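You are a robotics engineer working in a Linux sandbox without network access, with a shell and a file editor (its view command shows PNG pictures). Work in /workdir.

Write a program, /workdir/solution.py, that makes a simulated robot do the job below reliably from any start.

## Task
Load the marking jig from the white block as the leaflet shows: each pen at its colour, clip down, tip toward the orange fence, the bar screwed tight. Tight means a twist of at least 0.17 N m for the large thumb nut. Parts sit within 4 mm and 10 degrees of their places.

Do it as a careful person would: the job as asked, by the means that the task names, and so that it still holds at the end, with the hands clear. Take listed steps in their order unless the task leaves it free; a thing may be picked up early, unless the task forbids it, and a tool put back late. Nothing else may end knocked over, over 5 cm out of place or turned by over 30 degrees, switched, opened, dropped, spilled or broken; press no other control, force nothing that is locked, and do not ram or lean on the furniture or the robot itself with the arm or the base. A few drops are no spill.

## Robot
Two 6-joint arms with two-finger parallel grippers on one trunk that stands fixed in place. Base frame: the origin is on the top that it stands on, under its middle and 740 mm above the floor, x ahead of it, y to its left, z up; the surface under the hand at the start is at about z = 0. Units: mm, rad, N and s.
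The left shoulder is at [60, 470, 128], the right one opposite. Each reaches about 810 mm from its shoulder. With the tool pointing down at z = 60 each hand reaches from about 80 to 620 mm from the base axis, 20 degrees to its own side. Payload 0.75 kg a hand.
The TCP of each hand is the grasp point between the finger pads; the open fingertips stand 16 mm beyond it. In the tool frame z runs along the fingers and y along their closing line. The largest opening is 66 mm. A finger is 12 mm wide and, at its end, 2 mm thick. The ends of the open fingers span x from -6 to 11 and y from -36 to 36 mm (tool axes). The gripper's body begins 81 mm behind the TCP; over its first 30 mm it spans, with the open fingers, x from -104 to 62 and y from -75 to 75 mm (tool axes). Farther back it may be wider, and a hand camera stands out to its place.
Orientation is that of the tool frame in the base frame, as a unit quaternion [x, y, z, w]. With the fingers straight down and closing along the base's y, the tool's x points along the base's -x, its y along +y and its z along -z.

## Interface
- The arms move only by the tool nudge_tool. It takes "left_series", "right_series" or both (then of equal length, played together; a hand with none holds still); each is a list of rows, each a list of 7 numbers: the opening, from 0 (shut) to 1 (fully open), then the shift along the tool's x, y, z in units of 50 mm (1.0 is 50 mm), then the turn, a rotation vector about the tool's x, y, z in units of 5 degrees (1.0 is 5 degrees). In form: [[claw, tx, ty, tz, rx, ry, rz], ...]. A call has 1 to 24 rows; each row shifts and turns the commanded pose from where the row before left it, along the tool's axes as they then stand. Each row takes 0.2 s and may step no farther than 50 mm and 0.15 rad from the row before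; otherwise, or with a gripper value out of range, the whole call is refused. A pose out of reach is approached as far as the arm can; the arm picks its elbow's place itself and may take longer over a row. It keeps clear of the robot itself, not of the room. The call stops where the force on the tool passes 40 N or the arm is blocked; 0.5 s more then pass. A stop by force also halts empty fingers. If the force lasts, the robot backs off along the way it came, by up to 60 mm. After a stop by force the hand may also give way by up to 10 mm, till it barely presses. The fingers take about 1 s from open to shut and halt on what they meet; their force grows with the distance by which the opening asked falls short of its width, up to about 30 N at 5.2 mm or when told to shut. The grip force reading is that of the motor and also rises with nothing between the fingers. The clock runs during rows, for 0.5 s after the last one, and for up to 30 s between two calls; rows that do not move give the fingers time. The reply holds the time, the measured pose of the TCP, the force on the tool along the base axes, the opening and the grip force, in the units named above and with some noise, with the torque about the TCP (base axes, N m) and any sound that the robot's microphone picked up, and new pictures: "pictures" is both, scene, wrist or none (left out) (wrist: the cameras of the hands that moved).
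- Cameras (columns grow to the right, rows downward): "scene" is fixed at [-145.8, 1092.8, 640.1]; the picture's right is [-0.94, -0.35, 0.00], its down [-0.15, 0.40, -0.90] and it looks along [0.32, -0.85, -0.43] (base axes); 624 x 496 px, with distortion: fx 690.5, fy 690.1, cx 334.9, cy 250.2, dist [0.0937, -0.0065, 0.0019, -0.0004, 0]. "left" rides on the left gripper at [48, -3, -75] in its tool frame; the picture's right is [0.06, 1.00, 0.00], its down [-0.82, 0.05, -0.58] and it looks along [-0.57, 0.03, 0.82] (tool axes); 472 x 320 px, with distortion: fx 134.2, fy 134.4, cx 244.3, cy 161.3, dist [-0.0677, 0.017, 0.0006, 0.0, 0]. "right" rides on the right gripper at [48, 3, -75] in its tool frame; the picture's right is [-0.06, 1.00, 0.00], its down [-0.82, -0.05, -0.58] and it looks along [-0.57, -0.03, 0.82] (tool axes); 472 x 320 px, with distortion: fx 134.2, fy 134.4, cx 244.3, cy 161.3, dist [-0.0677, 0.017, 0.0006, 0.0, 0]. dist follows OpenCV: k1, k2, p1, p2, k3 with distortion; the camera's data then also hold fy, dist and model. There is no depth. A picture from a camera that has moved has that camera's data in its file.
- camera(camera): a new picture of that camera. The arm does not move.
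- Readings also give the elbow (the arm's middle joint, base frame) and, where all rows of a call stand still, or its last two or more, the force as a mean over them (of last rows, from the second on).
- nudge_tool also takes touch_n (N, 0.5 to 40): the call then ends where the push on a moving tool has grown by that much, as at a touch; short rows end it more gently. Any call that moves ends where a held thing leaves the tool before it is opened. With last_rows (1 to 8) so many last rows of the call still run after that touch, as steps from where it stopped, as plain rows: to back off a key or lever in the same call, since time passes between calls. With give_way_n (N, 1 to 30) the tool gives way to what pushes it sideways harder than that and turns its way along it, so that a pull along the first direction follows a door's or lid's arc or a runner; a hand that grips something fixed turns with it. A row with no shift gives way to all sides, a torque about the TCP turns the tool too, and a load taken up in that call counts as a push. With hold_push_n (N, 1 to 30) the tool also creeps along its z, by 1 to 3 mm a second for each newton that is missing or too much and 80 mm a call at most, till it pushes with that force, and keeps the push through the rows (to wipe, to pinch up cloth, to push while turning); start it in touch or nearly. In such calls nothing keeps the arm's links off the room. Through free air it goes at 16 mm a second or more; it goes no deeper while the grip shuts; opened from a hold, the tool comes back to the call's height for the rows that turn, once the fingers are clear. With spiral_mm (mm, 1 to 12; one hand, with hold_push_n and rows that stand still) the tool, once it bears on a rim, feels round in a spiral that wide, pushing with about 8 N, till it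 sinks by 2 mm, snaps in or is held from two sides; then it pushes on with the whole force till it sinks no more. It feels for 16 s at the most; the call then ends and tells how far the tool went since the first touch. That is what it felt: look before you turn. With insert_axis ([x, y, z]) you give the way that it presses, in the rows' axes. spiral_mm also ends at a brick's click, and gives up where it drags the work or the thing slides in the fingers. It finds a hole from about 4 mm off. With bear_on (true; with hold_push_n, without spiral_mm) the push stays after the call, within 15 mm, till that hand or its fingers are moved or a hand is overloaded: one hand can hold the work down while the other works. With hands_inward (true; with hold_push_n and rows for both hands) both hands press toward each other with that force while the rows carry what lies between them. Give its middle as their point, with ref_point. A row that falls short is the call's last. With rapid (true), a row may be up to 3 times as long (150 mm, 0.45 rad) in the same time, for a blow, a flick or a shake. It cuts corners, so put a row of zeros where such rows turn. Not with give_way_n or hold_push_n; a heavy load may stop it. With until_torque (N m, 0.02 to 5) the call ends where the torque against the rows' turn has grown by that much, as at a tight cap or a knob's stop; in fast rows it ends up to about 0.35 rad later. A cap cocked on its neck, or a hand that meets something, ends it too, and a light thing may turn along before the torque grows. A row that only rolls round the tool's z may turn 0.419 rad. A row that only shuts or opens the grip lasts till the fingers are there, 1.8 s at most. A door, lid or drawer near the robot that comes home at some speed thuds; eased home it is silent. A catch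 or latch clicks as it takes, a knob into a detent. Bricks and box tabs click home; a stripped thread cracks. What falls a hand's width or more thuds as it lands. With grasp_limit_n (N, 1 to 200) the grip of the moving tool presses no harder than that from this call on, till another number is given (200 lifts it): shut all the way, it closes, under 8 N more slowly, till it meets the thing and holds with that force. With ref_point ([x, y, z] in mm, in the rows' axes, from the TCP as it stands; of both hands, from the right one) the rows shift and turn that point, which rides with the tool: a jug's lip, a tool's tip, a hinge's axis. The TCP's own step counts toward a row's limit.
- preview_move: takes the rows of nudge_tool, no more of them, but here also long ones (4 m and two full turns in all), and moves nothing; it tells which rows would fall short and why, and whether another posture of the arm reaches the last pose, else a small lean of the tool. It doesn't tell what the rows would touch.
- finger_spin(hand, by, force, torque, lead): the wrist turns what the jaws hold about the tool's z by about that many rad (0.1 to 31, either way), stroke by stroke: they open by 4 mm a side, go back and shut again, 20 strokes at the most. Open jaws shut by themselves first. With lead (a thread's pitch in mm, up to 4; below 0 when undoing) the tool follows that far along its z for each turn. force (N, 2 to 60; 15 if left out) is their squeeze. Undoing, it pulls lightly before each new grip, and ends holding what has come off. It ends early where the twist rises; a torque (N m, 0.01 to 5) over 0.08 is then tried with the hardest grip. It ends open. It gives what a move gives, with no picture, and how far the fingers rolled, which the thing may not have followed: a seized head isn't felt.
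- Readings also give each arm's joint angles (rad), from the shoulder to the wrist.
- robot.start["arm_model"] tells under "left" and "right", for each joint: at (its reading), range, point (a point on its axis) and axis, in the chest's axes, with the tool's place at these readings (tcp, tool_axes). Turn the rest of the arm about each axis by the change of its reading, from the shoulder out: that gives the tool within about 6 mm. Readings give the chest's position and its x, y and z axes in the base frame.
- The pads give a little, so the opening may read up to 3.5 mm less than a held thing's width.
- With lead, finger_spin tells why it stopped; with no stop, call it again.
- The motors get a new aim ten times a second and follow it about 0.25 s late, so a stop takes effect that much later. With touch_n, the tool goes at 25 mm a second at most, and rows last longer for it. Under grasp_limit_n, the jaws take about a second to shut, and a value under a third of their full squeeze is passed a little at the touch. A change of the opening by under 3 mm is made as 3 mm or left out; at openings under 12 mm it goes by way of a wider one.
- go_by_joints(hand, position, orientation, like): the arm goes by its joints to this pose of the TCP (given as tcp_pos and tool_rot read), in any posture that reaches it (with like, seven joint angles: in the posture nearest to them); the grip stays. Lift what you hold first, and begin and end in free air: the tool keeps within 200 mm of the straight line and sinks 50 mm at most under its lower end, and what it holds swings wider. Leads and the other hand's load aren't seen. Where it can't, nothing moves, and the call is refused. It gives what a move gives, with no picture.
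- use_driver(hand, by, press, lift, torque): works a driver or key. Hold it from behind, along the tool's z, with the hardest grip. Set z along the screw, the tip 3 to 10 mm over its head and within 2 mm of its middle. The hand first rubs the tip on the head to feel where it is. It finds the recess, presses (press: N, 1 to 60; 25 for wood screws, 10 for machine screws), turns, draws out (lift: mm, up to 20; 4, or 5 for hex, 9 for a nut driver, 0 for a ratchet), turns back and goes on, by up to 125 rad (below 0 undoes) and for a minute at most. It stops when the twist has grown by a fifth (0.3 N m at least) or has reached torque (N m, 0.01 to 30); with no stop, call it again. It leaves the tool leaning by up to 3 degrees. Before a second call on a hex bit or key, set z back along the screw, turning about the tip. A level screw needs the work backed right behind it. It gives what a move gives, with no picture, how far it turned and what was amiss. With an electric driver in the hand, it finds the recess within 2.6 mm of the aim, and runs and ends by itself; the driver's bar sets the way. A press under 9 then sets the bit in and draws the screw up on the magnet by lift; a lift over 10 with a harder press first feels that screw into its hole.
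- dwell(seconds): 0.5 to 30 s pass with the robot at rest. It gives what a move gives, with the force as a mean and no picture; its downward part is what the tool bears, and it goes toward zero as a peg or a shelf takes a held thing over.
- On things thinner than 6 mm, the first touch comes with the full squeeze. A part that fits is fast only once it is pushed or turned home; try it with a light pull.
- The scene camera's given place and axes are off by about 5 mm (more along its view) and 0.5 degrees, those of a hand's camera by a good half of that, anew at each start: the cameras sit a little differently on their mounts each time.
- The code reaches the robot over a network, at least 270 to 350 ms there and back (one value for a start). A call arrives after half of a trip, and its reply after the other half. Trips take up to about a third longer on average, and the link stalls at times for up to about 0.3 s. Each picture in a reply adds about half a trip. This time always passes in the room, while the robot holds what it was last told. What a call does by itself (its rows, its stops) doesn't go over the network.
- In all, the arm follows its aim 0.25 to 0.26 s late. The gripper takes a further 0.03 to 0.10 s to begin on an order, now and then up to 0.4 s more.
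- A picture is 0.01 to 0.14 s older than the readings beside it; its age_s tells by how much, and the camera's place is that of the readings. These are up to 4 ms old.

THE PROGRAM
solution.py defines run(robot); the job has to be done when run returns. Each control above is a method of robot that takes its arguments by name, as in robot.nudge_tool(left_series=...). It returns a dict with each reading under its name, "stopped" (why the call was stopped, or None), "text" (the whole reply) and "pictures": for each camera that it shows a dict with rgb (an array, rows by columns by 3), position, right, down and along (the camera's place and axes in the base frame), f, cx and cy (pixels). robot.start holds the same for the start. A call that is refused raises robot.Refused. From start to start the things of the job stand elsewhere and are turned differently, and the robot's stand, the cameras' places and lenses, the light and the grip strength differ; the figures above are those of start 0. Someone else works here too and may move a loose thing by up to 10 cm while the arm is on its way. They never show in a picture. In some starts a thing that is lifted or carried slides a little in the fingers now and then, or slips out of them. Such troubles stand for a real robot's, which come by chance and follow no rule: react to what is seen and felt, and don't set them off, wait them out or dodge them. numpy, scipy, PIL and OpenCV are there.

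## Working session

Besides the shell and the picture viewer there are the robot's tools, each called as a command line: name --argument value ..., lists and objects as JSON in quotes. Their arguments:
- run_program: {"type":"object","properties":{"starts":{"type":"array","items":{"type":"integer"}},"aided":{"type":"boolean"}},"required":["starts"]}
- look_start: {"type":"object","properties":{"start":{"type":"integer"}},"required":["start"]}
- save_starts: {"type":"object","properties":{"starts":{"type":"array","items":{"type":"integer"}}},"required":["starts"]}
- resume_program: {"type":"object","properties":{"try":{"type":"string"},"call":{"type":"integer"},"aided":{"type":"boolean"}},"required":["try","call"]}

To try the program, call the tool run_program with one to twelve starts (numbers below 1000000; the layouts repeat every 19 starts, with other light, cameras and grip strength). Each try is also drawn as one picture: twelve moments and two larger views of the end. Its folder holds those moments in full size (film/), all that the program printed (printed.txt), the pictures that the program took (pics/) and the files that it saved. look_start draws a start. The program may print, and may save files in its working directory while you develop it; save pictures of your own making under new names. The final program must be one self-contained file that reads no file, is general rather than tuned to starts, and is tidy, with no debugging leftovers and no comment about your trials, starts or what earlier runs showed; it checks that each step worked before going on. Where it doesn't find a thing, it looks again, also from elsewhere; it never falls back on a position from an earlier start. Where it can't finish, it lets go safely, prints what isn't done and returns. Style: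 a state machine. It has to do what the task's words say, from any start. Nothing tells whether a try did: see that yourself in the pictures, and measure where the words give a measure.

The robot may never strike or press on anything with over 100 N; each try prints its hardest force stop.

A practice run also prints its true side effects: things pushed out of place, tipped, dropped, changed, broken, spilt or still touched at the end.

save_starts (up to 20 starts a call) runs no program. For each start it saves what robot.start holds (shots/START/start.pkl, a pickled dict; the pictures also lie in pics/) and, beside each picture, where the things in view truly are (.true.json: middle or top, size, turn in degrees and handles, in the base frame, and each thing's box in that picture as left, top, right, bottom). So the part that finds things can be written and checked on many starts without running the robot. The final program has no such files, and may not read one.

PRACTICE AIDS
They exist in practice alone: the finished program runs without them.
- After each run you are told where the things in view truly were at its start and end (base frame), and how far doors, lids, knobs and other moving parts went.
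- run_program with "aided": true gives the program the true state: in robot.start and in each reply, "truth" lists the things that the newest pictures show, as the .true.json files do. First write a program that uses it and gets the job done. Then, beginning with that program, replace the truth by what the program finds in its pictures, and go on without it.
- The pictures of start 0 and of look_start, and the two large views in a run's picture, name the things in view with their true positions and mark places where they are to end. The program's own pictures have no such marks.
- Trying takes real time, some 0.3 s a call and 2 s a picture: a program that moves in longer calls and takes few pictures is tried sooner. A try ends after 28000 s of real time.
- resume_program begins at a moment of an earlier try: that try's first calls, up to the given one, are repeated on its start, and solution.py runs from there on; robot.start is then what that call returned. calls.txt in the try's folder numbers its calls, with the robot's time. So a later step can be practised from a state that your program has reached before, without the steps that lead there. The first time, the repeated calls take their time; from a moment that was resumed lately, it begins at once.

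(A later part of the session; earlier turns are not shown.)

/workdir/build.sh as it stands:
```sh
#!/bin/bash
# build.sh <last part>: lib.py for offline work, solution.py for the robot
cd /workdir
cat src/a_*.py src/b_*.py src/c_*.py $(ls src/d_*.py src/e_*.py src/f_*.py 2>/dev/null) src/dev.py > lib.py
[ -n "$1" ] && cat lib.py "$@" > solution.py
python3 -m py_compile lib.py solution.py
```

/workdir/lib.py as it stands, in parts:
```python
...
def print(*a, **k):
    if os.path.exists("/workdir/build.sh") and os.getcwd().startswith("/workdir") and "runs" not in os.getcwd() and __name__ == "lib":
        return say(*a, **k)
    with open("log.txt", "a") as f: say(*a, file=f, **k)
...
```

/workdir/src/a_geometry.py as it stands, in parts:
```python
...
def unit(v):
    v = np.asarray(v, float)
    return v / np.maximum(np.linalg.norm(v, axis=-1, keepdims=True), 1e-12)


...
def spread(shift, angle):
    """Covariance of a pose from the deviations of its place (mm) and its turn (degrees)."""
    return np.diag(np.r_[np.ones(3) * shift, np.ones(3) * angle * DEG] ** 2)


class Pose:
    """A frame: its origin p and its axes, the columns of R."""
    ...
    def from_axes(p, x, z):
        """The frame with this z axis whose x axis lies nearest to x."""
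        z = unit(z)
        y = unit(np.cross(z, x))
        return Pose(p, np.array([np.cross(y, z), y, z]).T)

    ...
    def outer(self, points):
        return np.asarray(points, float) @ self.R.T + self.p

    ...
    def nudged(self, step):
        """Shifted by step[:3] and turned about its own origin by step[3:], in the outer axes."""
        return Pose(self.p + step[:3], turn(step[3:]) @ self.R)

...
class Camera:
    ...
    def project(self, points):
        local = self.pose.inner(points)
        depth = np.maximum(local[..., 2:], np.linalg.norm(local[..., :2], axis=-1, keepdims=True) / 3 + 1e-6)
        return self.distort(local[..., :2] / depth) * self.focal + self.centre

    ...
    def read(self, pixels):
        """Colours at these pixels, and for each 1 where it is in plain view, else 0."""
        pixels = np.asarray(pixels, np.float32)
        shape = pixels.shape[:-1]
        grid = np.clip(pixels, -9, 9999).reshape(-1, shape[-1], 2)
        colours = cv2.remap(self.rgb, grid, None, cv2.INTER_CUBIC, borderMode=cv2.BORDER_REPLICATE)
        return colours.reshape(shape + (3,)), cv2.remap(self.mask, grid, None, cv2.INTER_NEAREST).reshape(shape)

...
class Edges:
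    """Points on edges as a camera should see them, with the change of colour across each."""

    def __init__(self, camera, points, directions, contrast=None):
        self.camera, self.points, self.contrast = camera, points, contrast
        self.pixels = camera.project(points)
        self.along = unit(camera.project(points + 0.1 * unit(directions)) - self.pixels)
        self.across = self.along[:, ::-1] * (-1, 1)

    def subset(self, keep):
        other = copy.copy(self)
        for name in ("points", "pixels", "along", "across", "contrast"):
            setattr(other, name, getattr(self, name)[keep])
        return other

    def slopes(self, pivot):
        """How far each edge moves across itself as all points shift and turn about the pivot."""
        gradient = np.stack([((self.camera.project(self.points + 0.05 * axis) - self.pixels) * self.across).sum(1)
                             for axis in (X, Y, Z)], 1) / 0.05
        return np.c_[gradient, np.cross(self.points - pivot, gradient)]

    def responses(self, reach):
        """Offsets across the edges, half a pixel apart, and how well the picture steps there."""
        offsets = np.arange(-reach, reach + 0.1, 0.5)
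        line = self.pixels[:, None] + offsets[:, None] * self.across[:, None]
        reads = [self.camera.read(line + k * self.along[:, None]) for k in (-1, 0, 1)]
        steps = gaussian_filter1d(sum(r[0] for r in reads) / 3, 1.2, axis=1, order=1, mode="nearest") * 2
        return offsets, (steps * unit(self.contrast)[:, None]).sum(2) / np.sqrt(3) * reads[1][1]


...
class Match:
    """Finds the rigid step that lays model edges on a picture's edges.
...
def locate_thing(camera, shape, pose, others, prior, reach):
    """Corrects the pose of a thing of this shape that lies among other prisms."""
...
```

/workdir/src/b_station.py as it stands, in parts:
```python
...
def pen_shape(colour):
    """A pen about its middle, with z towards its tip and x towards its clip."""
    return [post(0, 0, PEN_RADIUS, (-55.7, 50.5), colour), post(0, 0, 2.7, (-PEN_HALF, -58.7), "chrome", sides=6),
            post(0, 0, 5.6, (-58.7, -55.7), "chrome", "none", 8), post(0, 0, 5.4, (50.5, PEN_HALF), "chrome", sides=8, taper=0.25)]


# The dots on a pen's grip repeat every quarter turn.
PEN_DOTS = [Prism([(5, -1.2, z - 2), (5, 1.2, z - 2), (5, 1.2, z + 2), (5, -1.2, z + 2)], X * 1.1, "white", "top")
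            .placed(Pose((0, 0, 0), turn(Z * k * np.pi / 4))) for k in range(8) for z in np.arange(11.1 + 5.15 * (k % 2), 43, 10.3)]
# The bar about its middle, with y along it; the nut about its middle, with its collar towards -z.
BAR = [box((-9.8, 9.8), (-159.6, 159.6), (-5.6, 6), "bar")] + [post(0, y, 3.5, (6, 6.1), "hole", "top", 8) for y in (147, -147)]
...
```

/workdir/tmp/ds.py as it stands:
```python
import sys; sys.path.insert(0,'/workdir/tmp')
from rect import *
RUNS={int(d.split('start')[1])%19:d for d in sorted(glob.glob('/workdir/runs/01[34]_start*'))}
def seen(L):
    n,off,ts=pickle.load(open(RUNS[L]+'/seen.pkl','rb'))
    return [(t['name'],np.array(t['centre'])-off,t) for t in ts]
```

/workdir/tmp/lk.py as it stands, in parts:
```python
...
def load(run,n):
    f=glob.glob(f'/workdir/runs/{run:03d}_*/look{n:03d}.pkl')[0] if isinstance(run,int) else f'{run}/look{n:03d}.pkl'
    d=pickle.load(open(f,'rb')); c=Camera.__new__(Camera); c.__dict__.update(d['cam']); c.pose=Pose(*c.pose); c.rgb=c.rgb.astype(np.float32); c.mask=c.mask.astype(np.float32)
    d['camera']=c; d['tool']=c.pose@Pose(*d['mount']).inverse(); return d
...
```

View /workdir/tmp/a.png

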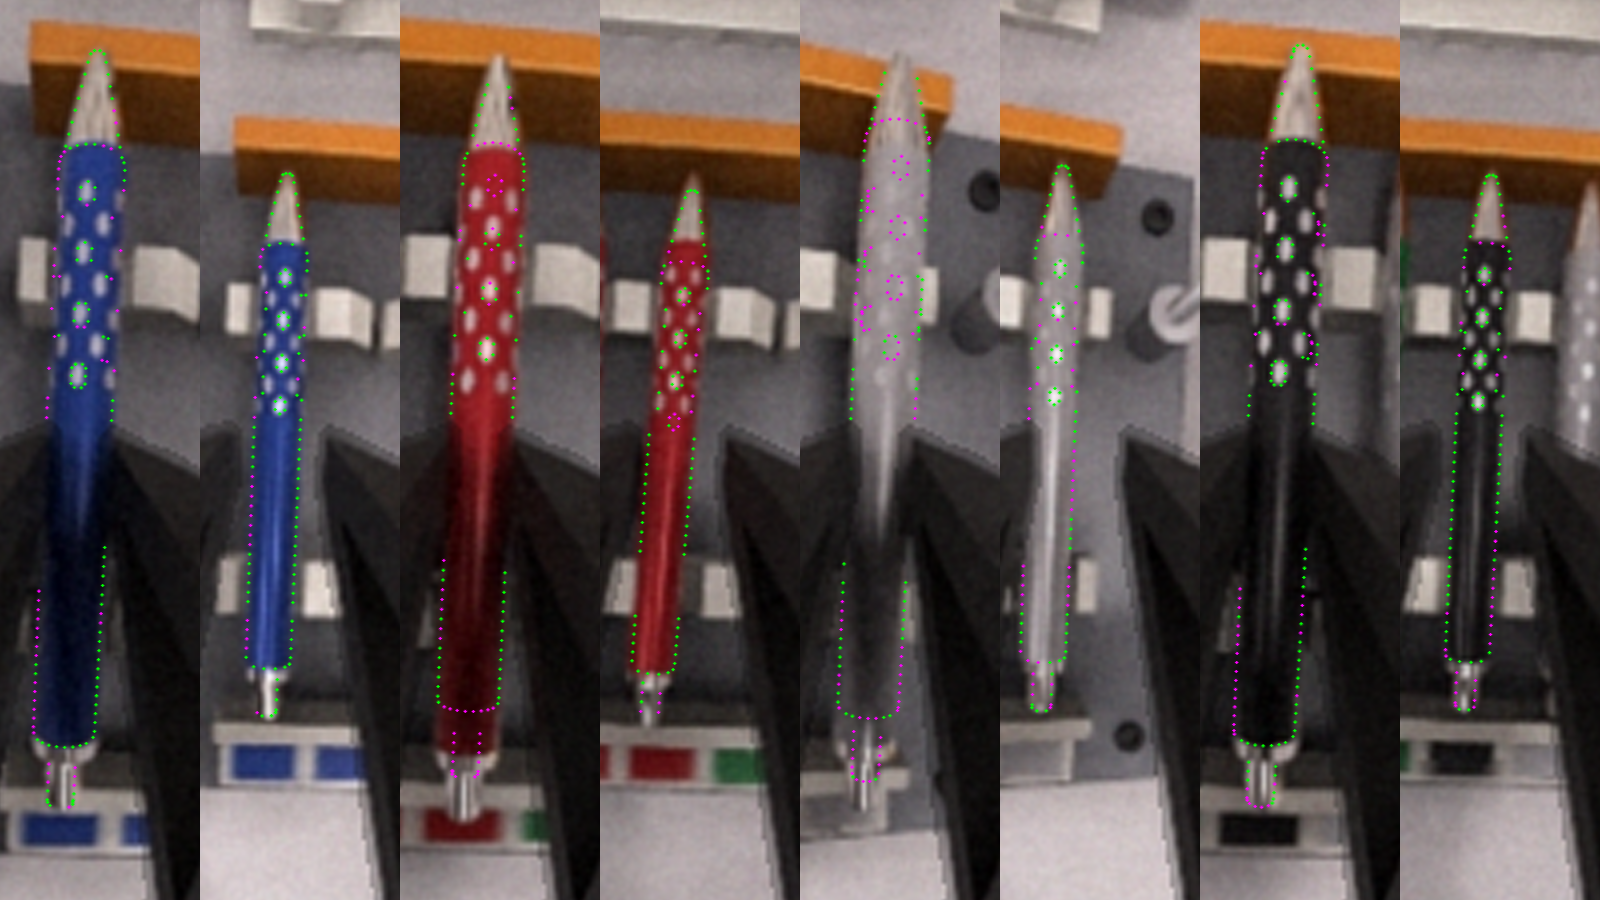

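```bash
cd /workdir; cat >> src/d_sight.py <<'E'


def own_spread(pose, shift, angle):
    """Covariance of a pose from deviations along and about its own axes."""
    axes = np.kron(np.eye(2), pose.R)
    return axes @ spread(shift, angle) @ axes.T


def locate_pen(camera, pose, colour, others, across, along, pitch):
    """Corrects the pose of a pen whose clip points away from the camera: first sideways, then lengthways."""
    shape = pen_shape(colour)
    pose, _ = locate_thing(camera, shape[:1], pose, others, own_spread(pose, (0.1, across, 0.1), (across, 0.1, 0.1)), 12)
    priors = [own_spread(pose, (0.4 * along, 0.15, along), (0.15, pitch, 0.1)),
              own_spread(pose, (0.4 * along, 0.15, along), (0.15, pitch, 12))]
    fits = [locate_thing(camera, shape + PEN_DOTS, pose, others, prior, 20) for prior in priors]
    return max(fits, key=lambda fit: fit[1].good)
E
./build.sh; sed -i 's/pose,m=locate_thing.*/pose,m=locate_pen(c,guess,S.strip[slot],S.prisms(),1.5,4,1.5)/' tmp/p9.py; python3 tmp/p9.py 0 4 | cut -c1-150
```

```text
3 0 blue | [-0.3  0.7  1.3] rot [-6.9 -0.4  0. ] /89 n149 g0.69 sx0.12 | [0.1 0.  1. ] rot [ 0.  -0.6 -0.1] /90 n132 g0.79 sx0.17
3 1 blue | [ 0.4 -0.1  1.8] rot [ 0.   0.  -0.6] /90 n149 g0.50 sx0.14 | [0.1 0.3 0.8] rot [-0.   0.9 -0.2] /90 n133 g0.72 sx0.17
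3 2 blue | [0.1 1.2 2.2] rot [-29.8  -0.2  -0. ] /89 n175 g0.54 sx0.12 | [-0.2  0.2  0.8] rot [-0.   0.7  0. ] /90 n130 g0.80 sx0.17
3 3 red | [ 6.  -0.7 -3.2] rot [-9.8  3.3  0. ] /91 n159 g0.47 sx0.31 | [-0.3  0.   0.3] rot [0.  1.4 0. ] /90 n132 g0.81 sx0.16
3 4 red | [-5.4  0.6  2.1] rot [ 0.  -0.3 -0.1] /89 n165 g0.47 sx0.19 | [-3.3  2.1 -5. ] rot [-1.6 -2.6 -2.4] /88 n119 g0.80 sx0.20
3 5 gree | [ 3.3 -0.3  3. ] rot [-4.3  4.8  0.5] /90 n145 g0.45 sx0.19 | [-0.1  0.1  0.9] rot [ 0.  -0.6 -0.3] /90 n135 g0.84 sx0.16
3 6 gree | [-6.5  1.8  5.3] rot [ 6.2 -2.4 -0.4] /90 n188 g0.40 sx0.17 | [-4.1  2.1 -3.4] rot [-0.1 -2.2 -2.6] /88 n119 g0.66 sx0.22
3 9 grey | [4.8 0.7 1.2] rot [10.6  0.1 -0.6] /90 n162 g0.54 sx0.25 | [-0.3 -0.4  1.3] rot [-4.8  0.2  0. ] /90 n120 g0.63 sx0.22
3 8 grey | [ 6.2 -1.2  0.2] rot [-17.3   0.7  -0.1] /90 n150 g0.43 sx0.24 | [ 0.  -0.4 -0. ] rot [3.4 0.8 0.1] /90 n149 g0.60 sx0.22
3 7 blac | [0.1 0.2 1.2] rot [67.7 -0.5  0.7] /90 n162 g0.46 sx0.12 | [-0.1 -0.1  0.4] rot [-5.3  0.6 -0. ] /90 n133 g0.75 sx0.16
5 0 blue | [ 5.6 -0.8 -0.4] rot [-12.4   1.3  -0. ] /89 n175 g0.43 sx0.24 | [-0.2 -0.2  1.3] rot [-5.9 -0.8 -1.2] /90 n147 g0.63 sx0.16
5 1 blue | [-0.2  1.7  1.2] rot [-23.5  -1.7   0.1] /91 n178 g0.53 sx0.12 | [-0.   0.6  1.2] rot [0.  0.2 0.3] /90 n148 g0.59 sx0.16
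5 2 blue | [2.8 0.  4. ] rot [-1.2  2.9 -0.1] /90 n161 g0.50 sx0.19 | [0.3 0.6 1.3] rot [ 7.3 -0.1 -0.1] /90 n146 g0.77 sx0.14
5 3 red | [-0.3  2.   1.7] rot [-24.4  -0.4  -0.1] /90 n186 g0.54 sx0.11 | [-3.1  2.2 -4.5] rot [-0.1 -3.  -2.2] /88 n127 g0.69 sx0.20
5 4 red | [-0.1 -1.1  1.1] rot [-39.5  -0.9  -0.1] /90 n170 g0.58 sx0.11 | [-0.3  0.4  1.3] rot [ 7.2 -0.7 -0.2] /90 n146 g0.77 sx0.14
5 5 gree | [3.9 1.8 4.2] rot [-5.9  4.   0. ] /91 n186 g0.46 sx0.15 | [0.4 0.6 0.9] rot [-4.5  0.8 -4.4] /88 n148 g0.38 sx0.18
5 6 gree | [-4.2 -0.2 -1.9] rot [-10.1  -5.3   0.3] /90 n209 g0.49 sx0.11 | [-0.4  0.9  1.3] rot [ 6.8 -0.9  0.2] /90 n138 g0.62 sx0.16
5 9 grey | [ 6.8 -1.   0.7] rot [ 0.  2. -0.] /90 n158 g0.34 sx0.57 | [-0.2 -0.3  0.7] rot [4.3 0.3 0.3] /90 n140 g0.64 sx0.20
5 8 grey | [3.2 0.6 3.9] rot [9.7 3.7 0.2] /90 n203 g0.46 sx0.25 | [ 0.5 -0.   0.6] rot [-0.   0.8  0.2] /90 n146 g0.64 sx0.24
5 7 blac | [-0.1  0.4  2.1] rot [ 8.3 -0.9 -0.3] /90 n194 g0.51 sx0.10 | [0.1 0.2 1. ] rot [ 0.  -0.4 -0. ] /90 n137 g0.69 sx0.16
14 0 blue | [-0.5 -0.5  2. ] rot [ 0.  -1.   0.2] /90 n169 g0.50 sx0.12 | [ 0.1 -0.   1.2] rot [ 0.  -0.8  0.6] /90 n144 g0.72 sx0.15
14 1 blue | [0.  0.5 1.5] rot [ 0.  -0.5  0.4] /90 n169 g0.51 sx0.11 | [0.1 0.3 0.8] rot [8.2 0.1 0.2] /90 n147 g0.68 sx0.15
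14 2 blue | [0.1 1.1 1.3] rot [ 5.5 -0.4 -0.1] /90 n164 g0.60 sx0.13 | [0.4 0.3 1.2] rot [ 0.  -0.6  0.8] /90 n148 g0.68 sx0.15
14 3 red | [-0.5  0.7  1.9] rot [ 3.9 -0.7 -0.6] /90 n168 g0.65 sx0.11 | [0.2 0.2 0.3] rot [ 0.   1.  -0.3] /90 n147 g0.70 sx0.15
14 4 red | [-0.3  0.2  2.3] rot [ 0.  -0.3 -0.5] /89 n165 g0.63 sx0.12 | [0.2 0.2 0.8] rot [ 0.   0.1 -0.2] /90 n148 g0.75 sx0.14
14 5 gree | [-0.3  1.1  1.1] rot [ 7.  -1.3  0. ] /90 n195 g0.47 sx0.13 | [0.  0.3 1.1] rot [ 0.  -0.6  0.2] /90 n149 g0.64 sx0.14
14 6 gree | [0.1 1.  1.9] rot [ 8.5  1.  -0.5] /88 n197 g0.50 sx0.12 | [-0.3 -0.3  0.9] rot [-7.9  0.6 -1.6] /90 n145 g0.52 sx0.17
14 9 grey | [-0.8 -0.4  2.9] rot [-0.  -0.3 -0.5] /89 n202 g0.54 sx0.12 | [-0.5 -0.4  1.2] rot [-1.6 -0.2  0. ] /90 n145 g0.61 sx0.20
14 8 grey | [-0.5 -0.   1.3] rot [0.  0.5 0.3] /89 n180 g0.51 sx0.13 | [ 0.1 -0.2  0.6] rot [ 0.  -0.5  0.1] /90 n154 g0.65 sx0.19
14 7 blac | [-0.1  0.2  1.8] rot [ 0.  -0.7 -0.1] /90 n164 g0.55 sx0.10 | [0.  0.  0.9] rot [ 0.  -0.3 -0.1] /90 n149 g0.79 sx0.14
2 0 blue | [-0.3  0.2  2.6] rot [ 5.6 -0.1  0. ] /89 n186 g0.56 sx0.12 | [0.5 0.4 1.5] rot [ 0.  -0.7  0.2] /90 n133 g0.73 sx0.18
2 1 blue | [-0.5  0.8  1.7] rot [ 6.  -0.2 -0. ] /90 n177 g0.60 sx0.11 | [0.4 0.4 1.1] rot [ 7.3 -0.1 -0.1] /90 n140 g0.66 sx0.16
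2 2 blue | [-0.1 -0.3  1.8] rot [10.9  0.  -0.4] /89 n183 g0.54 sx0.12 | [0.1 0.4 1.3] rot [ 5.7 -0.5 -0.1] /90 n139 g0.76 sx0.16
2 3 red | [-0.8  0.3  2.4] rot [-0.  -0.6  0.3] /90 n160 g0.62 sx0.11 | [0.2 0.4 1.1] rot [-2.2 -0.6 -0.3] /90 n138 g0.75 sx0.17
2 4 red | [-0.6 -0.4  1.6] rot [ 5.9  0.2 -0.6] /89 n169 g0.65 sx0.11 | [0.  0.3 1.2] rot [ 7.5 -0.8  0.1] /90 n144 g0.79 sx0.17
2 5 gree | [-0.4 -0.5  1.4] rot [-4.  -0.1 -0.7] /90 n163 g0.49 sx0.12 | [0.3 0.1 1.6] rot [-7.9 -0.3 -2.1] /90 n137 g0.47 sx0.18
2 6 gree | [-0.9  0.7  2.1] rot [ 8.  -0.5  0.1] /89 n181 g0.51 sx0.11 | [-0.3 -0.1  1.5] rot [-7.   0.1 -2.3] /90 n134 g0.50 sx0.18
2 9 grey | [-0.  -0.3  1.9] rot [-0.  -0.3  0. ] /89 n175 g0.59 sx0.13 | [ 0.1 -0.4  1.1] rot [-0.  -0.9  0.2] /90 n142 g0.72 sx0.19
2 8 grey | [-0.8 -0.   1.9] rot [-0.  -0.7 -0.1] /90 n172 g0.56 sx0.14 | [ 0.1 -0.2  0.6] rot [4.4 0.6 0.2] /90 n142 g0.63 sx0.19
2 7 blac | [-0.   0.7  2.4] rot [ 5.7 -2.2  0. ] /91 n187 g0.60 sx0.11 | [-0.3  0.1  1. ] rot [ 2.1 -0.6  0.1] /90 n138 g0.83 sx0.15
1.6937928199768066
```

```bash
cd /workdir; python3 - <<'E'
s=open('src/a_geometry.py').read()
s=s.replace('''        return offsets, (steps * unit(self.contrast)[:, None]).sum(2) / np.sqrt(3) * reads[1][1]
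''','''        signed = (steps * unit(self.contrast)[:, None]).sum(2)
        return offsets, np.where(self.contrast.any(1)[:, None], signed, np.linalg.norm(steps, axis=2)) / np.sqrt(3) * reads[1][1]
''')
s=s.replace('''with the change of colour across each."""

    def __init__(self, camera, points, directions, contrast=None):''','''with the change of colour across each (0: any)."""

    def __init__(self, camera, points, directions, contrast=None):''')
open('src/a_geometry.py','w').write(s)
s=open('src/b_station.py').read()
a=s.index('# The dots on a pen'); b=s.index('# The bar about')
s=s[:a]+s[b:]
open('src/b_station.py','w').write(s)
s=open('src/d_sight.py').read()
a=s.index('def locate_pen')
s=s[:a]+'''def facing(camera, pose):
    """The pen's pose rolled so that its x axis points away from the camera."""
    return Pose.from_axes(pose.p, pose.p - camera.pose.p, pose.R[:, 2])


def pen_edges(camera, pose):
    """The outline of a pen, the ends of its barrel and the dots on its back."""
    rows = []       # point, direction, and 1 or -1 where it gets brighter towards the tip or the button
    for (z0, r0), (z1, r1), count in (((-54, 5.9), (8, 5.9), 16), ((8, 5.7), (49, 5.7), 12),
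                                      ((53, 4.9), (68, 1.8), 10), ((-68, 2.7), (-62, 2.7), 3)):
        rows += [(0, side * r, z, 0, side * (r1 - r0), z1 - z0, 0) for side in (1, -1)
                 for z, r in np.linspace((z0, r0), (z1, r1), count)]
    for z, radius, width, count, sign in ((50.5, 5.7, 0.7, 16, 1), (-55.7, 5.9, 0.7, 16, -1), (70.3, 0.5, 1, 4, 0), (-70, 2.7, 0.5, 4, 0)):
        rows += [(-radius * np.cos(a), radius * np.sin(a), z, np.sin(a), np.cos(a), 0, sign) for a in np.linspace(-width, width, count)]
    rows += [(-5.9, 0, z - 2 * sign, 0, 1, 0, sign) for z in 11.1 + 10.3 * np.arange(4) for sign in (1, -1)]
    rows, pose = np.array(rows), facing(camera, pose)
    edges = Edges(camera, pose.outer(rows[:, :3]), rows[:, 3:6] @ pose.R.T)
    forward = ((camera.project(edges.points + pose.R[:, 2]) - edges.pixels) * edges.across).sum(1)
    edges.contrast = (np.sign(forward) * rows[:, 6])[:, None] * np.ones(3)
    return edges.subset(camera.read(edges.pixels)[1] > 0)


def locate_pen(camera, pose, across, along, pitch):
    """Corrects a pen's place and direction: first sideways, then lengthways."""
    for shift, angle, reach in (((0.1, across, 0.1), (across, 0.1, 0.01), 12),
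                                ((0.4 * along, 0.2, along), (0.2, pitch, 0.01), 24)):
        def view(step, _):
            return pen_edges(camera, pose.nudged(step)), pose.nudged(step).p

        match = Match(view, own_spread(facing(camera, pose), shift, angle), reach)
        pose = pose.nudged(match.step)
    return pose, match
'''
open('src/d_sight.py','w').write(s)
E
./build.sh; sed -i 's/pose,m=locate_pen.*/pose,m=locate_pen(c,guess,1.5,4,1.5)/' tmp/p9.py; python3 tmp/p9.py 0 4 | cut -c1-150 | sed 's/ sx[0-9.]*//g; s/  */ /g'
```

```text
3 0 blue | [-0.1 0.6 1.9] rot [-0. -0.2 0.1] /89 n118 g0.81 | [0.1 0.2 1.7] rot [ 0. -0.6 0.2] /90 n130 g0.85
3 1 blue | [ 0.5 -0. 2. ] rot [-0. 0. -0.7] /90 n116 g0.88 | [0.3 0.2 1.7] rot [ 0. 0.4 -0.2] /90 n130 g0.83
3 2 blue | [-0. 1.1 2.5] rot [-0. -0.5 -0.2] /89 n118 g0.77 | [-0.1 0.1 1.6] rot [-0. 0.1 -0.1] /90 n130 g0.75
3 3 red | [ 0.9 -0.6 2. ] rot [ 0. 0.5 -0.3] /91 n117 g0.67 | [-0.1 0.3 1.7] rot [ 0. 0.7 -0.1] /90 n130 g0.82
3 4 red | [0.2 0.8 2.5] rot [ 0. 0.8 -0. ] /89 n115 g0.80 | [0.4 1.7 0.7] rot [ 0. 1.3 -2.5] /88 n130 g0.73
3 5 gree | [-0.5 -0.6 1.8] rot [ 0. -0.1 0.4] /90 n117 g0.73 | [0.1 0.2 1.5] rot [-0. -0.4 -0. ] /90 n130 g0.82
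3 6 gree | [0. 1.7 2.2] rot [-0. -0.5 -0.8] /90 n116 g0.80 | [-15.1 1.8 1.2] rot [ 0.1 3.5 -2.3] /88 n129 g0.64
3 9 grey | [-9.4 0.7 -0.9] rot [-0. -4.6 0.4] /90 n113 g0.46 | [-12.8 0.8 8.6] rot [ 0. 1.7 -0.3] /90 n119 g0.50
3 8 grey | [ 0.5 -0.6 3.8] rot [-0. -1.3 -0.2] /90 n117 g0.68 | [-11.9 -0. 7.7] rot [-0. 1.7 0.2] /90 n130 g0.45
3 7 blac | [0.3 0.3 1.6] rot [-0. -0.5 -0.2] /90 n118 g0.79 | [-0. -0.1 1.5] rot [-0. 0.1 -0. ] /90 n130 g0.82
5 0 blue | [-0.6 -1. 2. ] rot [-0. -0.9 -0.3] /89 n117 g0.74 | [ 0.1 -0.2 1.4] rot [ 0. -0.1 0.5] /90 n130 g0.75
5 1 blue | [-0.6 1.5 1.7] rot [-0. -2.4 0.1] /91 n117 g0.71 | [0.2 0.4 1.6] rot [ 0. 0.4 -0.1] /90 n130 g0.77
5 2 blue | [-1.7 -0.1 1.2] rot [-0. -3. -0.2] /90 n117 g0.72 | [0.4 0.5 1.6] rot [-0. -0.2 -0.2] /90 n130 g0.84
5 3 red | [-2.4 2.1 1.6] rot [-0. -5.2 -0. ] /90 n118 g0.67 | [0.4 1.8 0.5] rot [ 0. 1. -2.2] /88 n130 g0.75
5 4 red | [-1.2 -0.9 1.2] rot [-0. -3.1 -0. ] /90 n118 g0.66 | [-0.3 0.3 1.5] rot [-0. -1. -0.2] /90 n130 g0.80
5 5 gree | [1. 1.6 1.8] rot [ 0. 0.3 -0.2] /91 n117 g0.61 | [0.8 1.7 1.1] rot [ 0. 2.2 -2.3] /88 n130 g0.72
5 6 gree | [-0.2 -0.1 1.5] rot [-0. -1.1 0.1] /90 n117 g0.74 | [-0.2 -1.1 1.3] rot [ 0. -0.9 0.9] /90 n130 g0.62
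5 9 grey | [-0.6 -1.2 2.3] rot [ 0. -0.9 0.2] /90 n116 g0.58 | [-0.1 -0.2 1.1] rot [ 0. -0. 0.3] /90 n130 g0.72
5 8 grey | [0.2 0.8 3.2] rot [-0. -0.5 -0. ] /90 n117 g0.58 | [ 0.5 -0.1 1.2] rot [-0. 0.2 0.2] /90 n130 g0.71
5 7 blac | [0.1 0.4 2.4] rot [-0. -0.8 -0.7] /90 n118 g0.67 | [0.2 0.4 1.3] rot [-0. -0.5 -0.3] /90 n130 g0.81
14 0 blue | [-0.3 0.2 2.3] rot [-0. -0.7 -0.6] /90 n118 g0.81 | [ 0.3 -0.9 1.5] rot [ 0. -0.5 1.2] /90 n130 g0.62
14 1 blue | [0.2 0.7 1.8] rot [ 0. -0.6 0.2] /90 n119 g0.82 | [0.5 0.4 1.7] rot [ 0. 0.5 -0.2] /90 n130 g0.81
14 2 blue | [0.1 1. 1.6] rot [-0. -0.7 -0.3] /90 n118 g0.82 | [0.7 0.2 1.7] rot [-0. 0.2 0.1] /90 n130 g0.72
14 3 red | [-0.2 0.7 2.1] rot [-0. -0.6 -0.5] /90 n118 g0.79 | [0.3 0.4 1.6] rot [ 0. -0.1 -0.1] /90 n130 g0.82
14 4 red | [-0.2 0.3 2.6] rot [-0. -0.1 -0.3] /89 n118 g0.74 | [0.3 0.4 1.7] rot [-0. -0.1 -0.2] /90 n130 g0.77
14 5 gree | [-0.3 0.9 1.3] rot [-0. -1.6 -0.3] /90 n118 g0.69 | [0.3 0.2 1.5] rot [-0. -0.4 -0.1] /90 n130 g0.77
14 6 gree | [0.3 0.7 2.1] rot [ 0. 1.2 -1.1] /88 n118 g0.82 | [-0. -1.6 1.7] rot [-0. -0. 1.3] /90 n130 g0.63
14 9 grey | [-1.1 0. 4. ] rot [-0. -2.4 -0.4] /89 n118 g0.56 | [-12.4 0.7 6.9] rot [ 0. 0.4 -0.2] /90 n122 g0.57
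14 8 grey | [-0.2 -0.1 1.8] rot [-0. 0.3 0.4] /89 n117 g0.63 | [0.5 0. 1.5] rot [ 0. -0.3 0.2] /90 n130 g0.72
14 7 blac | [0. 0.4 2.2] rot [-0. -0.6 -0.2] /90 n118 g0.76 | [0.1 0.3 1.4] rot [-0. -0.6 -0.2] /90 n130 g0.82
2 0 blue | [-0.3 0.2 2.9] rot [-0. -0.3 -0.1] /89 n117 g0.75 | [ 0.7 -1.3 1.8] rot [ 0. -0.1 1.4] /90 n130 g0.69
2 1 blue | [-0.2 0.8 2. ] rot [-0. -0.2 -0.2] /90 n115 g0.84 | [0.5 0.3 1.7] rot [ 0. -0.3 0. ] /90 n130 g0.81
2 2 blue | [-0. -0.3 2. ] rot [-0. -0.2 -0.6] /89 n115 g0.82 | [0.2 0.4 1.6] rot [-0. -0.6 -0.2] /90 n130 g0.85
2 3 red | [-0.6 0.2 2.5] rot [ 0. -0.8 0.2] /90 n114 g0.77 | [0.3 0.5 1.6] rot [-0. -0.8 -0.4] /90 n130 g0.76
2 4 red | [-0.6 -0.2 1.9] rot [-0. -0.1 -0.4] /89 n116 g0.85 | [0.1 0.2 1.8] rot [ 0. -0.6 0. ] /90 n130 g0.78
2 5 gree | [-0.2 -0. 1.8] rot [-0. -0.4 -0.1] /90 n115 g0.81 | [ 0.6 -1.7 1.8] rot [ 0. -0.2 1.5] /90 n130 g0.70
2 6 gree | [-0.8 0.7 2.4] rot [-0. -0.7 -0.5] /89 n116 g0.82 | [-0.1 -0.2 1.5] rot [-0. 0. 0.3] /90 n130 g0.80
2 9 grey | [ 0.1 -0.4 2.2] rot [-0. -0.9 0. ] /89 n117 g0.73 | [ 0.2 -0.4 1.5] rot [ 0. -1.1 0.1] /90 n130 g0.78
2 8 grey | [-0.3 -0.2 2.3] rot [ 0. -0.6 0.1] /90 n118 g0.66 | [ 0.2 -0.1 1.1] rot [-0. 0.2 0.1] /90 n130 g0.66
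2 7 blac | [0. 0.7 2.6] rot [-0. -2.3 -0.3] /91 n118 g0.80 | [-0.3 0.2 1.4] rot [-0. -0.8 -0.3] /90 n130 g0.82
0.43575191497802734
```

```bash
cd /workdir; python3 - <<'E'
s=open('src/d_sight.py').read()
a=s.index('def locate_pen')
s=s[:a]+'''def locate_pen(camera, pose, colour, across, along, pitch):
    """Corrects a pen's place and direction, searching first sideways and then lengthways."""
    def fit(start, shift, angle, reach):
        def view(step, _):
            return pen_edges(camera, start.nudged(step), colour), start.nudged(step).p

        match = Match(view, own_spread(facing(camera, start), shift, angle), reach)
        return start.nudged(match.step), match

    depth, fits = 0.3 * along, []
    for side in (pose, fit(pose, (0.1, across, 0.1), (across, 0.1, 0.01), 12)[0]):
        for start in (side, fit(side, (depth, 0.2, along), (0.2, pitch, 0.01), 24)[0]):
            fits.append(fit(start, (depth, across, along), (across, pitch, 0.01), 0))
    return max(fits, key=lambda fit: fit[1].good - 0.02 * np.linalg.norm(fit[0].p - pose.p) / along)
'''
s=s.replace('def pen_edges(camera, pose):','def pen_edges(camera, pose, colour):')
s=s.replace('''    for z, radius, width, count, sign in ((50.5, 5.7, 0.7, 16, 1), (-55.7, 5.9, 0.7, 16, -1), (70.3, 0.5, 1, 4, 0), (-70, 2.7, 0.5, 4, 0)):''','''    ends = 4 if colour == "grey" else 16
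    for z, radius, width, count, sign in ((50.5, 5.7, 0.7, ends, 1), (-55.7, 5.9, 0.7, ends, -1),
                                          (70.3, 0.5, 1, 4, 0), (-70, 2.7, 0.5, 4, 0)):''')
open('src/d_sight.py','w').write(s)
E
./build.sh; sed -i 's/pose,m=locate_pen.*/pose,m=locate_pen(c,guess,S.strip[slot],1.5,4,1.5)/' tmp/p9.py; python3 tmp/p9.py 0 4 | cut -c1-150 | sed 's/ sx[0-9.]*//g; s/  */ /g; s/rot \[ *-*0\.[0-9]* /[/g'
```

```text
3 0 blue | [-0. 0.6 1.9] [-0.1 0.2] /89 n118 g0.81 | [0.1 0.1 1.7] [-0.6 0.2] /90 n130 g0.86
3 1 blue | [ 0.5 -0. 2. ] [0. -0.6] /90 n116 g0.86 | [0.3 0.2 1.8] [0.5 -0.1] /90 n130 g0.82
3 2 blue | [-0. 1.1 2.5] [-0.6 -0.2] /89 n118 g0.78 | [-0.1 0.1 1.7] [0.1 -0.2] /90 n130 g0.77
3 3 red | [-0.2 -0.6 2.2] [-2.1 -0.2] /91 n116 g0.77 | [-0.1 0.3 1.6] [0.7 -0.1] /90 n130 g0.84
3 4 red | [0.3 0.8 2.5] [0.8 0. ] /89 n115 g0.78 | [0.3 1.7 0.7] [1.1 -2.5] /88 n130 g0.73
3 5 gree | [-0.6 -0.7 1.8] [-0.3 0.6] /90 n117 g0.71 | [0.1 0.2 1.6] [-0.4 -0. ] /90 n130 g0.84
3 6 gree | [0. 1.7 2.2] [-0.6 -0.7] /90 n116 g0.79 | [-0.1 1.1 1. ] [1.8 -2.5] /88 n130 g0.68
3 9 grey | [-0.7 1.4 4. ] [-3.1 -0. ] /90 n91 g0.71 | [-0.1 -0.4 1.6] [0.5 -0.3] /90 n97 g0.79
3 8 grey | [ 0.5 -0.7 3.8] [-1.3 -0.2] /90 n93 g0.71 | [ 0. -0.4 0.6] [0.3 0.2] /90 n106 g0.72
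3 7 blac | [0.3 0.3 1.6] [-0.5 -0.2] /90 n118 g0.79 | [-0. -0.1 1.5] [-0. -0.1] /90 n130 g0.82
5 0 blue | [-0.6 -1. 2. ] [-1. -0.3] /89 n117 g0.75 | [ 0.1 -0.2 1.4] [-0.1 0.5] /90 n130 g0.75
5 1 blue | [-0.7 1.5 1.7] [-2.7 0.1] /91 n117 g0.75 | [0.2 0.4 1.5] [0.4 -0.1] /90 n130 g0.78
5 2 blue | [-1.6 -0.1 1.1] [-2.9 -0.1] /90 n117 g0.74 | [0.4 0.5 1.6] [-0.2 -0.2] /90 n130 g0.84
5 3 red | [-2.8 2. 1.6] [-5.9 0.1] /90 n118 g0.75 | [0.8 1.7 0.7] [2.3 -2.3] /88 n130 g0.76
5 4 red | [-0.7 -0.8 1.6] [-1.6 0. ] /90 n116 g0.69 | [-0.3 0.4 1.5] [-1.1 -0.3] /90 n130 g0.81
5 5 gree | [-0.1 1.5 1.7] [-2. -0.2] /91 n117 g0.71 | [1.1 1.6 1.3] [3.2 -2.1] /88 n130 g0.78
5 6 gree | [-0.3 -0.1 1.5] [-1.2 0.1] /90 n117 g0.74 | [-0.3 0.4 1.4] [-0.9 -0.3] /90 n130 g0.73
5 9 grey | [ 1.3 -1.2 3.8] [0.5 0.1] /90 n93 g0.69 | [-0.1 -0.2 1. ] [-0. 0.3] /90 n106 g0.78
5 8 grey | [0.8 0.7 3.9] [0. 0.1] /90 n93 g0.65 | [ 0.6 -0.1 1.1] [0.6 0.1] /90 n106 g0.77
5 7 blac | [0.1 0.4 2.4] [-0.8 -0.7] /90 n117 g0.69 | [0.2 0.4 1.3] [-0.5 -0.3] /90 n130 g0.81
14 0 blue | [-0.3 0.1 2.3] [-0.7 -0.4] /90 n118 g0.79 | [0.2 0.3 1.8] [-0.3 0. ] /90 n130 g0.81
14 1 blue | [0.2 0.7 1.8] [-0.5 0.3] /90 n119 g0.82 | [0.5 0.4 1.6] [0.5 -0.2] /90 n130 g0.82
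14 2 blue | [0.1 1. 1.6] [-0.7 -0.3] /90 n119 g0.83 | [0.7 0.3 1.7] [0.2 -0. ] /90 n130 g0.75
14 3 red | [-0.2 0.7 2.1] [-0.6 -0.6] /90 n118 g0.79 | [0.3 0.4 1.6] [-0.1 -0.1] /90 n130 g0.82
14 4 red | [-0.2 0.2 2.6] [-0.2 -0.3] /89 n118 g0.76 | [0.4 0.4 1.7] [-0. -0.3] /90 n130 g0.78
14 5 gree | [-0.4 0.2 1.4] [-1.6 0.3] /90 n118 g0.71 | [0.2 0.2 1.5] [-0.5 -0.1] /90 n130 g0.77
14 6 gree | [0.3 0.7 2.1] [1.4 -1.1] /88 n118 g0.81 | [-0.2 0.3 1.9] [-0.2 -0.2] /90 n130 g0.72
14 9 grey | [-1.4 0.1 4.8] [-0. -0.9] /89 n94 g0.65 | [-0.4 -0.3 1.5] [-0.3 -0.1] /90 n98 g0.82
14 8 grey | [-0.2 -0.2 1.8] [0.3 0.5] /89 n93 g0.68 | [0.4 0. 1.2] [-0.5 0.2] /90 n106 g0.81
14 7 blac | [0. 0.3 2.2] [-0.7 -0.1] /90 n117 g0.73 | [0.1 0.3 1.4] [-0.6 -0.2] /90 n130 g0.83
2 0 blue | [-0.3 0.2 2.9] [-0.3 -0. ] /89 n117 g0.76 | [0.5 0.3 1.8] [-0.5 -0.1] /90 n129 g0.77
2 1 blue | [-0.2 0.7 2. ] [-0.2 -0.2] /90 n115 g0.86 | [0.5 0.3 1.6] [-0.2 -0.1] /90 n130 g0.82
2 2 blue | [-0. -0.3 2. ] [-0.2 -0.6] /89 n115 g0.83 | [0.2 0.4 1.6] [-0.6 -0.3] /90 n130 g0.85
2 3 red | [-0.6 0.2 2.6] [-0.8 0.3] /90 n114 g0.76 | [0.3 0.5 1.5] [-0.8 -0.4] /90 n130 g0.77
2 4 red | [-0.6 -0.1 1.9] [-0.2 -0.5] /89 n117 g0.86 | [0.1 0.4 1.8] [-0.5 -0.2] /90 n130 g0.79
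2 5 gree | [-0.2 -0. 1.8] [-0.3 -0.1] /90 n115 g0.80 | [0.4 0.7 1.6] [-0.7 -0.5] /90 n130 g0.80
2 6 gree | [-0.8 0.7 2.4] [-0.7 -0.5] /89 n116 g0.83 | [-0.1 0.5 1.6] [0.1 -0.4] /90 n130 g0.82
2 9 grey | [ 0. -0.4 2.4] [-1.1 0. ] /89 n93 g0.72 | [ 0.2 -0.4 1.3] [-1.1 0.1] /90 n106 g0.81
2 8 grey | [-0.6 -0.1 2.7] [-1. 0.] /90 n93 g0.71 | [ 0.2 -0.1 1. ] [0.2 0.1] /90 n106 g0.75
2 7 blac | [0. 0.6 2.6] [-2.3 -0.2] /91 n117 g0.79 | [-0.3 0.2 1.3] [-0.8 -0.3] /90 n130 g0.82
0.5307936668395996
```

```bash
cd /workdir; ls runs/011_start3 runs/010_start3 runs/009_start18 | head -40; ls tmp; cut -c1-260 runs/011_start3/printed.txt | head -30; python3 - <<'E'
import json,glob,collections
c=collections.Counter()
for f in glob.glob('/workdir/shots/*/**/*.true.json',recursive=True):
    d=json.load(open(f))
    for t in (d if isinstance(d,list) else d.get('things',[])): c[t['name']]+=1
print(c)
E
```

```text
runs/009_start18:
calls.txt
film
film.png
pics
printed.txt
solution.py

runs/010_start3:
calls.txt
film
film.png
moves.pkl
pics
printed.txt
solution.py

runs/011_start3:
calls.txt
film
film.png
moves.pkl
pics
printed.txt
solution.py
a.png
b.png
ba.py
c1.py
crop.py
ds.py
f1.py
fi.py
fi2.py
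fi3.py
g1.py
k1.py
lag.py
lk.py
m1.py
mont.py
p1.py
p10.py
p2.py
p3.py
p4.py
p5.py
p6.py
p7.py
p8.py
p9.py
par.pkl
r1.py
rect.py
s1.py
s2.py
sheet.py
sheet0.png
sheet12.png
sheet18.png
sheet6.png
t1.py
t2.py
t3.py
t4.py
t5.py
t6.py
dwell 5.5 [-2.  7. 10. -3.  7. -3.] [-0.76  2.81 -6.13] [-0.17 -0.16 -0.14] [-4.6, 5.6, -3.4] [0.16, 0.1, -0.03]
dwell 6.9 [-2.  7. 10. -3.  7. -3.] [-0.66  2.41 -5.83] [-0.07 -0.56  0.16] [-4.1, 5.5, -2.7] [0.15, 0.12, -0.03]
taken
zero 8.5 [-0.  7.  8. -3.  7. -3.] [-0.56  2.01 -5.73] [ 0.45 -0.13 -0.34] [-4.7, 4.3, -1.8] [0.1, 0.09, -0.02]
zero 9.6 [-0.  9.  8. -3.  5. -1.] [-0.26  1.91 -5.63] [0.35 0.23 0.62] [-3.0, 4.5, -1.8] [0.12, 0.11, -0.01]
zero 10.7 [-0.  9.  6. -3.  5. -1.] [-0.16  1.81 -5.63] [0.22 0.39 0.02] [-3.8, 4.4, -1.8] [0.09, 0.08, 0.01]
zero 11.8 [-0.  9.  6. -3.  5. -1.] [-0.06  1.61 -5.53] [0.32 0.19 0.12] [-2.4, 3.2, -1.2] [0.09, 0.04, 0.0]
zero 12.8 [-0.  9.  6. -3.  5. -1.] [-0.06  1.51 -5.53] [0.32 0.09 0.12] [-3.3, 4.4, -0.5] [0.09, 0.05, -0.01]
zero 14.0 [-0.  9.  4. -3.  5. -1.] [ 0.04  1.31 -5.43] [ 0.19  0.16 -0.38] [-3.5, 3.8, -1.6] [0.07, 0.07, -0.02]
zero 15.1 [-0.  9.  4. -3.  5. -1.] [ 0.04  1.21 -5.43] [ 0.19  0.06 -0.38] [-2.1, 3.2, -0.7] [0.09, 0.05, 0.03]
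zero 16.2 [-0. 11.  4. -3.  5. -1.] [ 0.14  1.11 -5.43] [0.16 0.11 0.48] [-3.4, 2.6, 0.1] [0.1, 0.02, -0.04]
zero 17.3 [-0. 11.  4. -3.  5. -1.] [ 0.14  1.01 -5.53] [0.16 0.01 0.38] [-2.0, 3.2, -1.0] [0.09, 0.05, 0.02]
zero 18.4 [-0. 11.  4. -3.  5. -1.] [ 0.14  0.91 -5.53] [ 0.16 -0.09  0.38] [-2.2, 1.4, -1.1] [0.06, 0.06, -0.01]
j0 19.7 [-3. 11.  4. -3.  5.  0.] [ 0.95  1.43 -5.53] [-0.01 -0.41  0.38] [-0.7, 2.2, -1.4] [0.06, 0.03, -0.05]
j0 20.8 [-3. 11.  4. -3.  4.  0.] [ 0.87  1.45 -5.93] [-0.23 -0.23 -0.02] [-2.1, 2.4, -0.1] [0.03, 0.07, 0.02]
j0 21.9 [-2. 11.  3. -3.  4.  0.] [ 0.59  1.06 -5.83] [-0.31 -0.2  -0.22] [-2.1, 2.5, -1.8] [-0.01, 0.02, -0.02]
j0 22.9 [-2. 11.  3. -3.  4. -1.] [ 1.21  1.57 -5.73] [ 0.31  0.31 -0.12] [-1.6, 2.7, -0.7] [0.02, 0.05, 0.02]
j0 24.0 [-1. 11.  3. -3.  4. -1.] [ 0.74  1.07 -5.63] [ 0.17  0.09 -0.02] [-2.3, 3.1, -0.6] [0.03, 0.05, 0.0]
j0 25.1 [ 3. 11.  3. -3.  4.  0.] [-0.59 -0.13 -5.63] [ 0.17 -0.01 -0.02] [-2.6, 1.7, -1.1] [0.01, 0.0, 0.0]
j0 26.2 [ 5. 13.  3. -3.  4. -1.] [-1.41 -0.94 -5.63] [-0.12 -0.11  0.84] [-1.3, 2.0, -1.4] [-0.01, 0.04, 0.02]
j0 27.2 [ 6. 13.  3. -3.  4. -1.] [-1.53 -1.25 -5.73] [ 0.09 -0.14  0.74] [1.3, -0.7, 2.2] [0.1, 0.06, 0.02]
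j0 28.3 [ 6. 13.  3. -3.  4. -1.] [-1.05 -0.87 -5.83] [0.57 0.25 0.64] [0.5, -1.1, 1.2] [0.07, 0.09, -0.02]
j0 29.4 [ 5. 13.  3. -3.  4. -1.] [-1.16 -1.09 -5.93] [ 0.12 -0.25  0.54] [-1.3, 2.1, 0.0] [0.07, 0.05, -0.01]
j2 30.5 [ 5. 13. -1. -3.  2. -1.] [-0.51 -1.71 -4.82] [ 0.06 -0.04  0.44] [2.7, -3.3, 2.6] [0.17, 0.16, -0.01]
j2 31.6 [ 5. 13. -2. -3.  0.  2.] [-0.25 -2.34 -5.11] [-0.05 -0.24 -0.16] [-0.5, -0.1, 0.5] [-0.11, -0.07, 0.01]
j2 32.7 [ 5. 13.  1. -3.  0.  2.] [-0.3  -1.77 -5.71] [ 0.26 -0.09  0.13] [3.8, -3.8, 3.2] [0.12, 0.1, 0.0]
j2 33.8 [ 5. 13. -1. -3.  0.  2.] [-0.24 -2.   -5.21] [ 0.09 -0.07  0.03] [-0.6, 0.8, -0.2] [-0.12, -0.08, 0.01]
j2 34.9 [ 5. 13. -3. -3.  0.  2.] [ 0.12 -2.34 -4.41] [ 0.23 -0.14  0.22] [2.4, -2.2, 3.3] [0.05, 0.09, 0.02]
j2 36.0 [ 5. 13.  1. -3.  0.  2.] [-0.14 -1.5  -5.91] [ 0.43  0.16 -0.08] [1.6, -1.9, 2.6] [-0.01, 0.02, 0.0]
j2 37.1 [ 5. 13.  5. -3.  2.  2.] [-0.8  -0.77 -7.21] [ 0.49  0.05 -0.18] [-3.3, 4.5, -2.1] [-0.04, 0.0, 0.01]
Counter({'thick pen': 570, 'large thumb nut': 114, 'pen grip': 75, 'ink refill': 75, 'clamp bar': 57, 'leaflet': 21})
```

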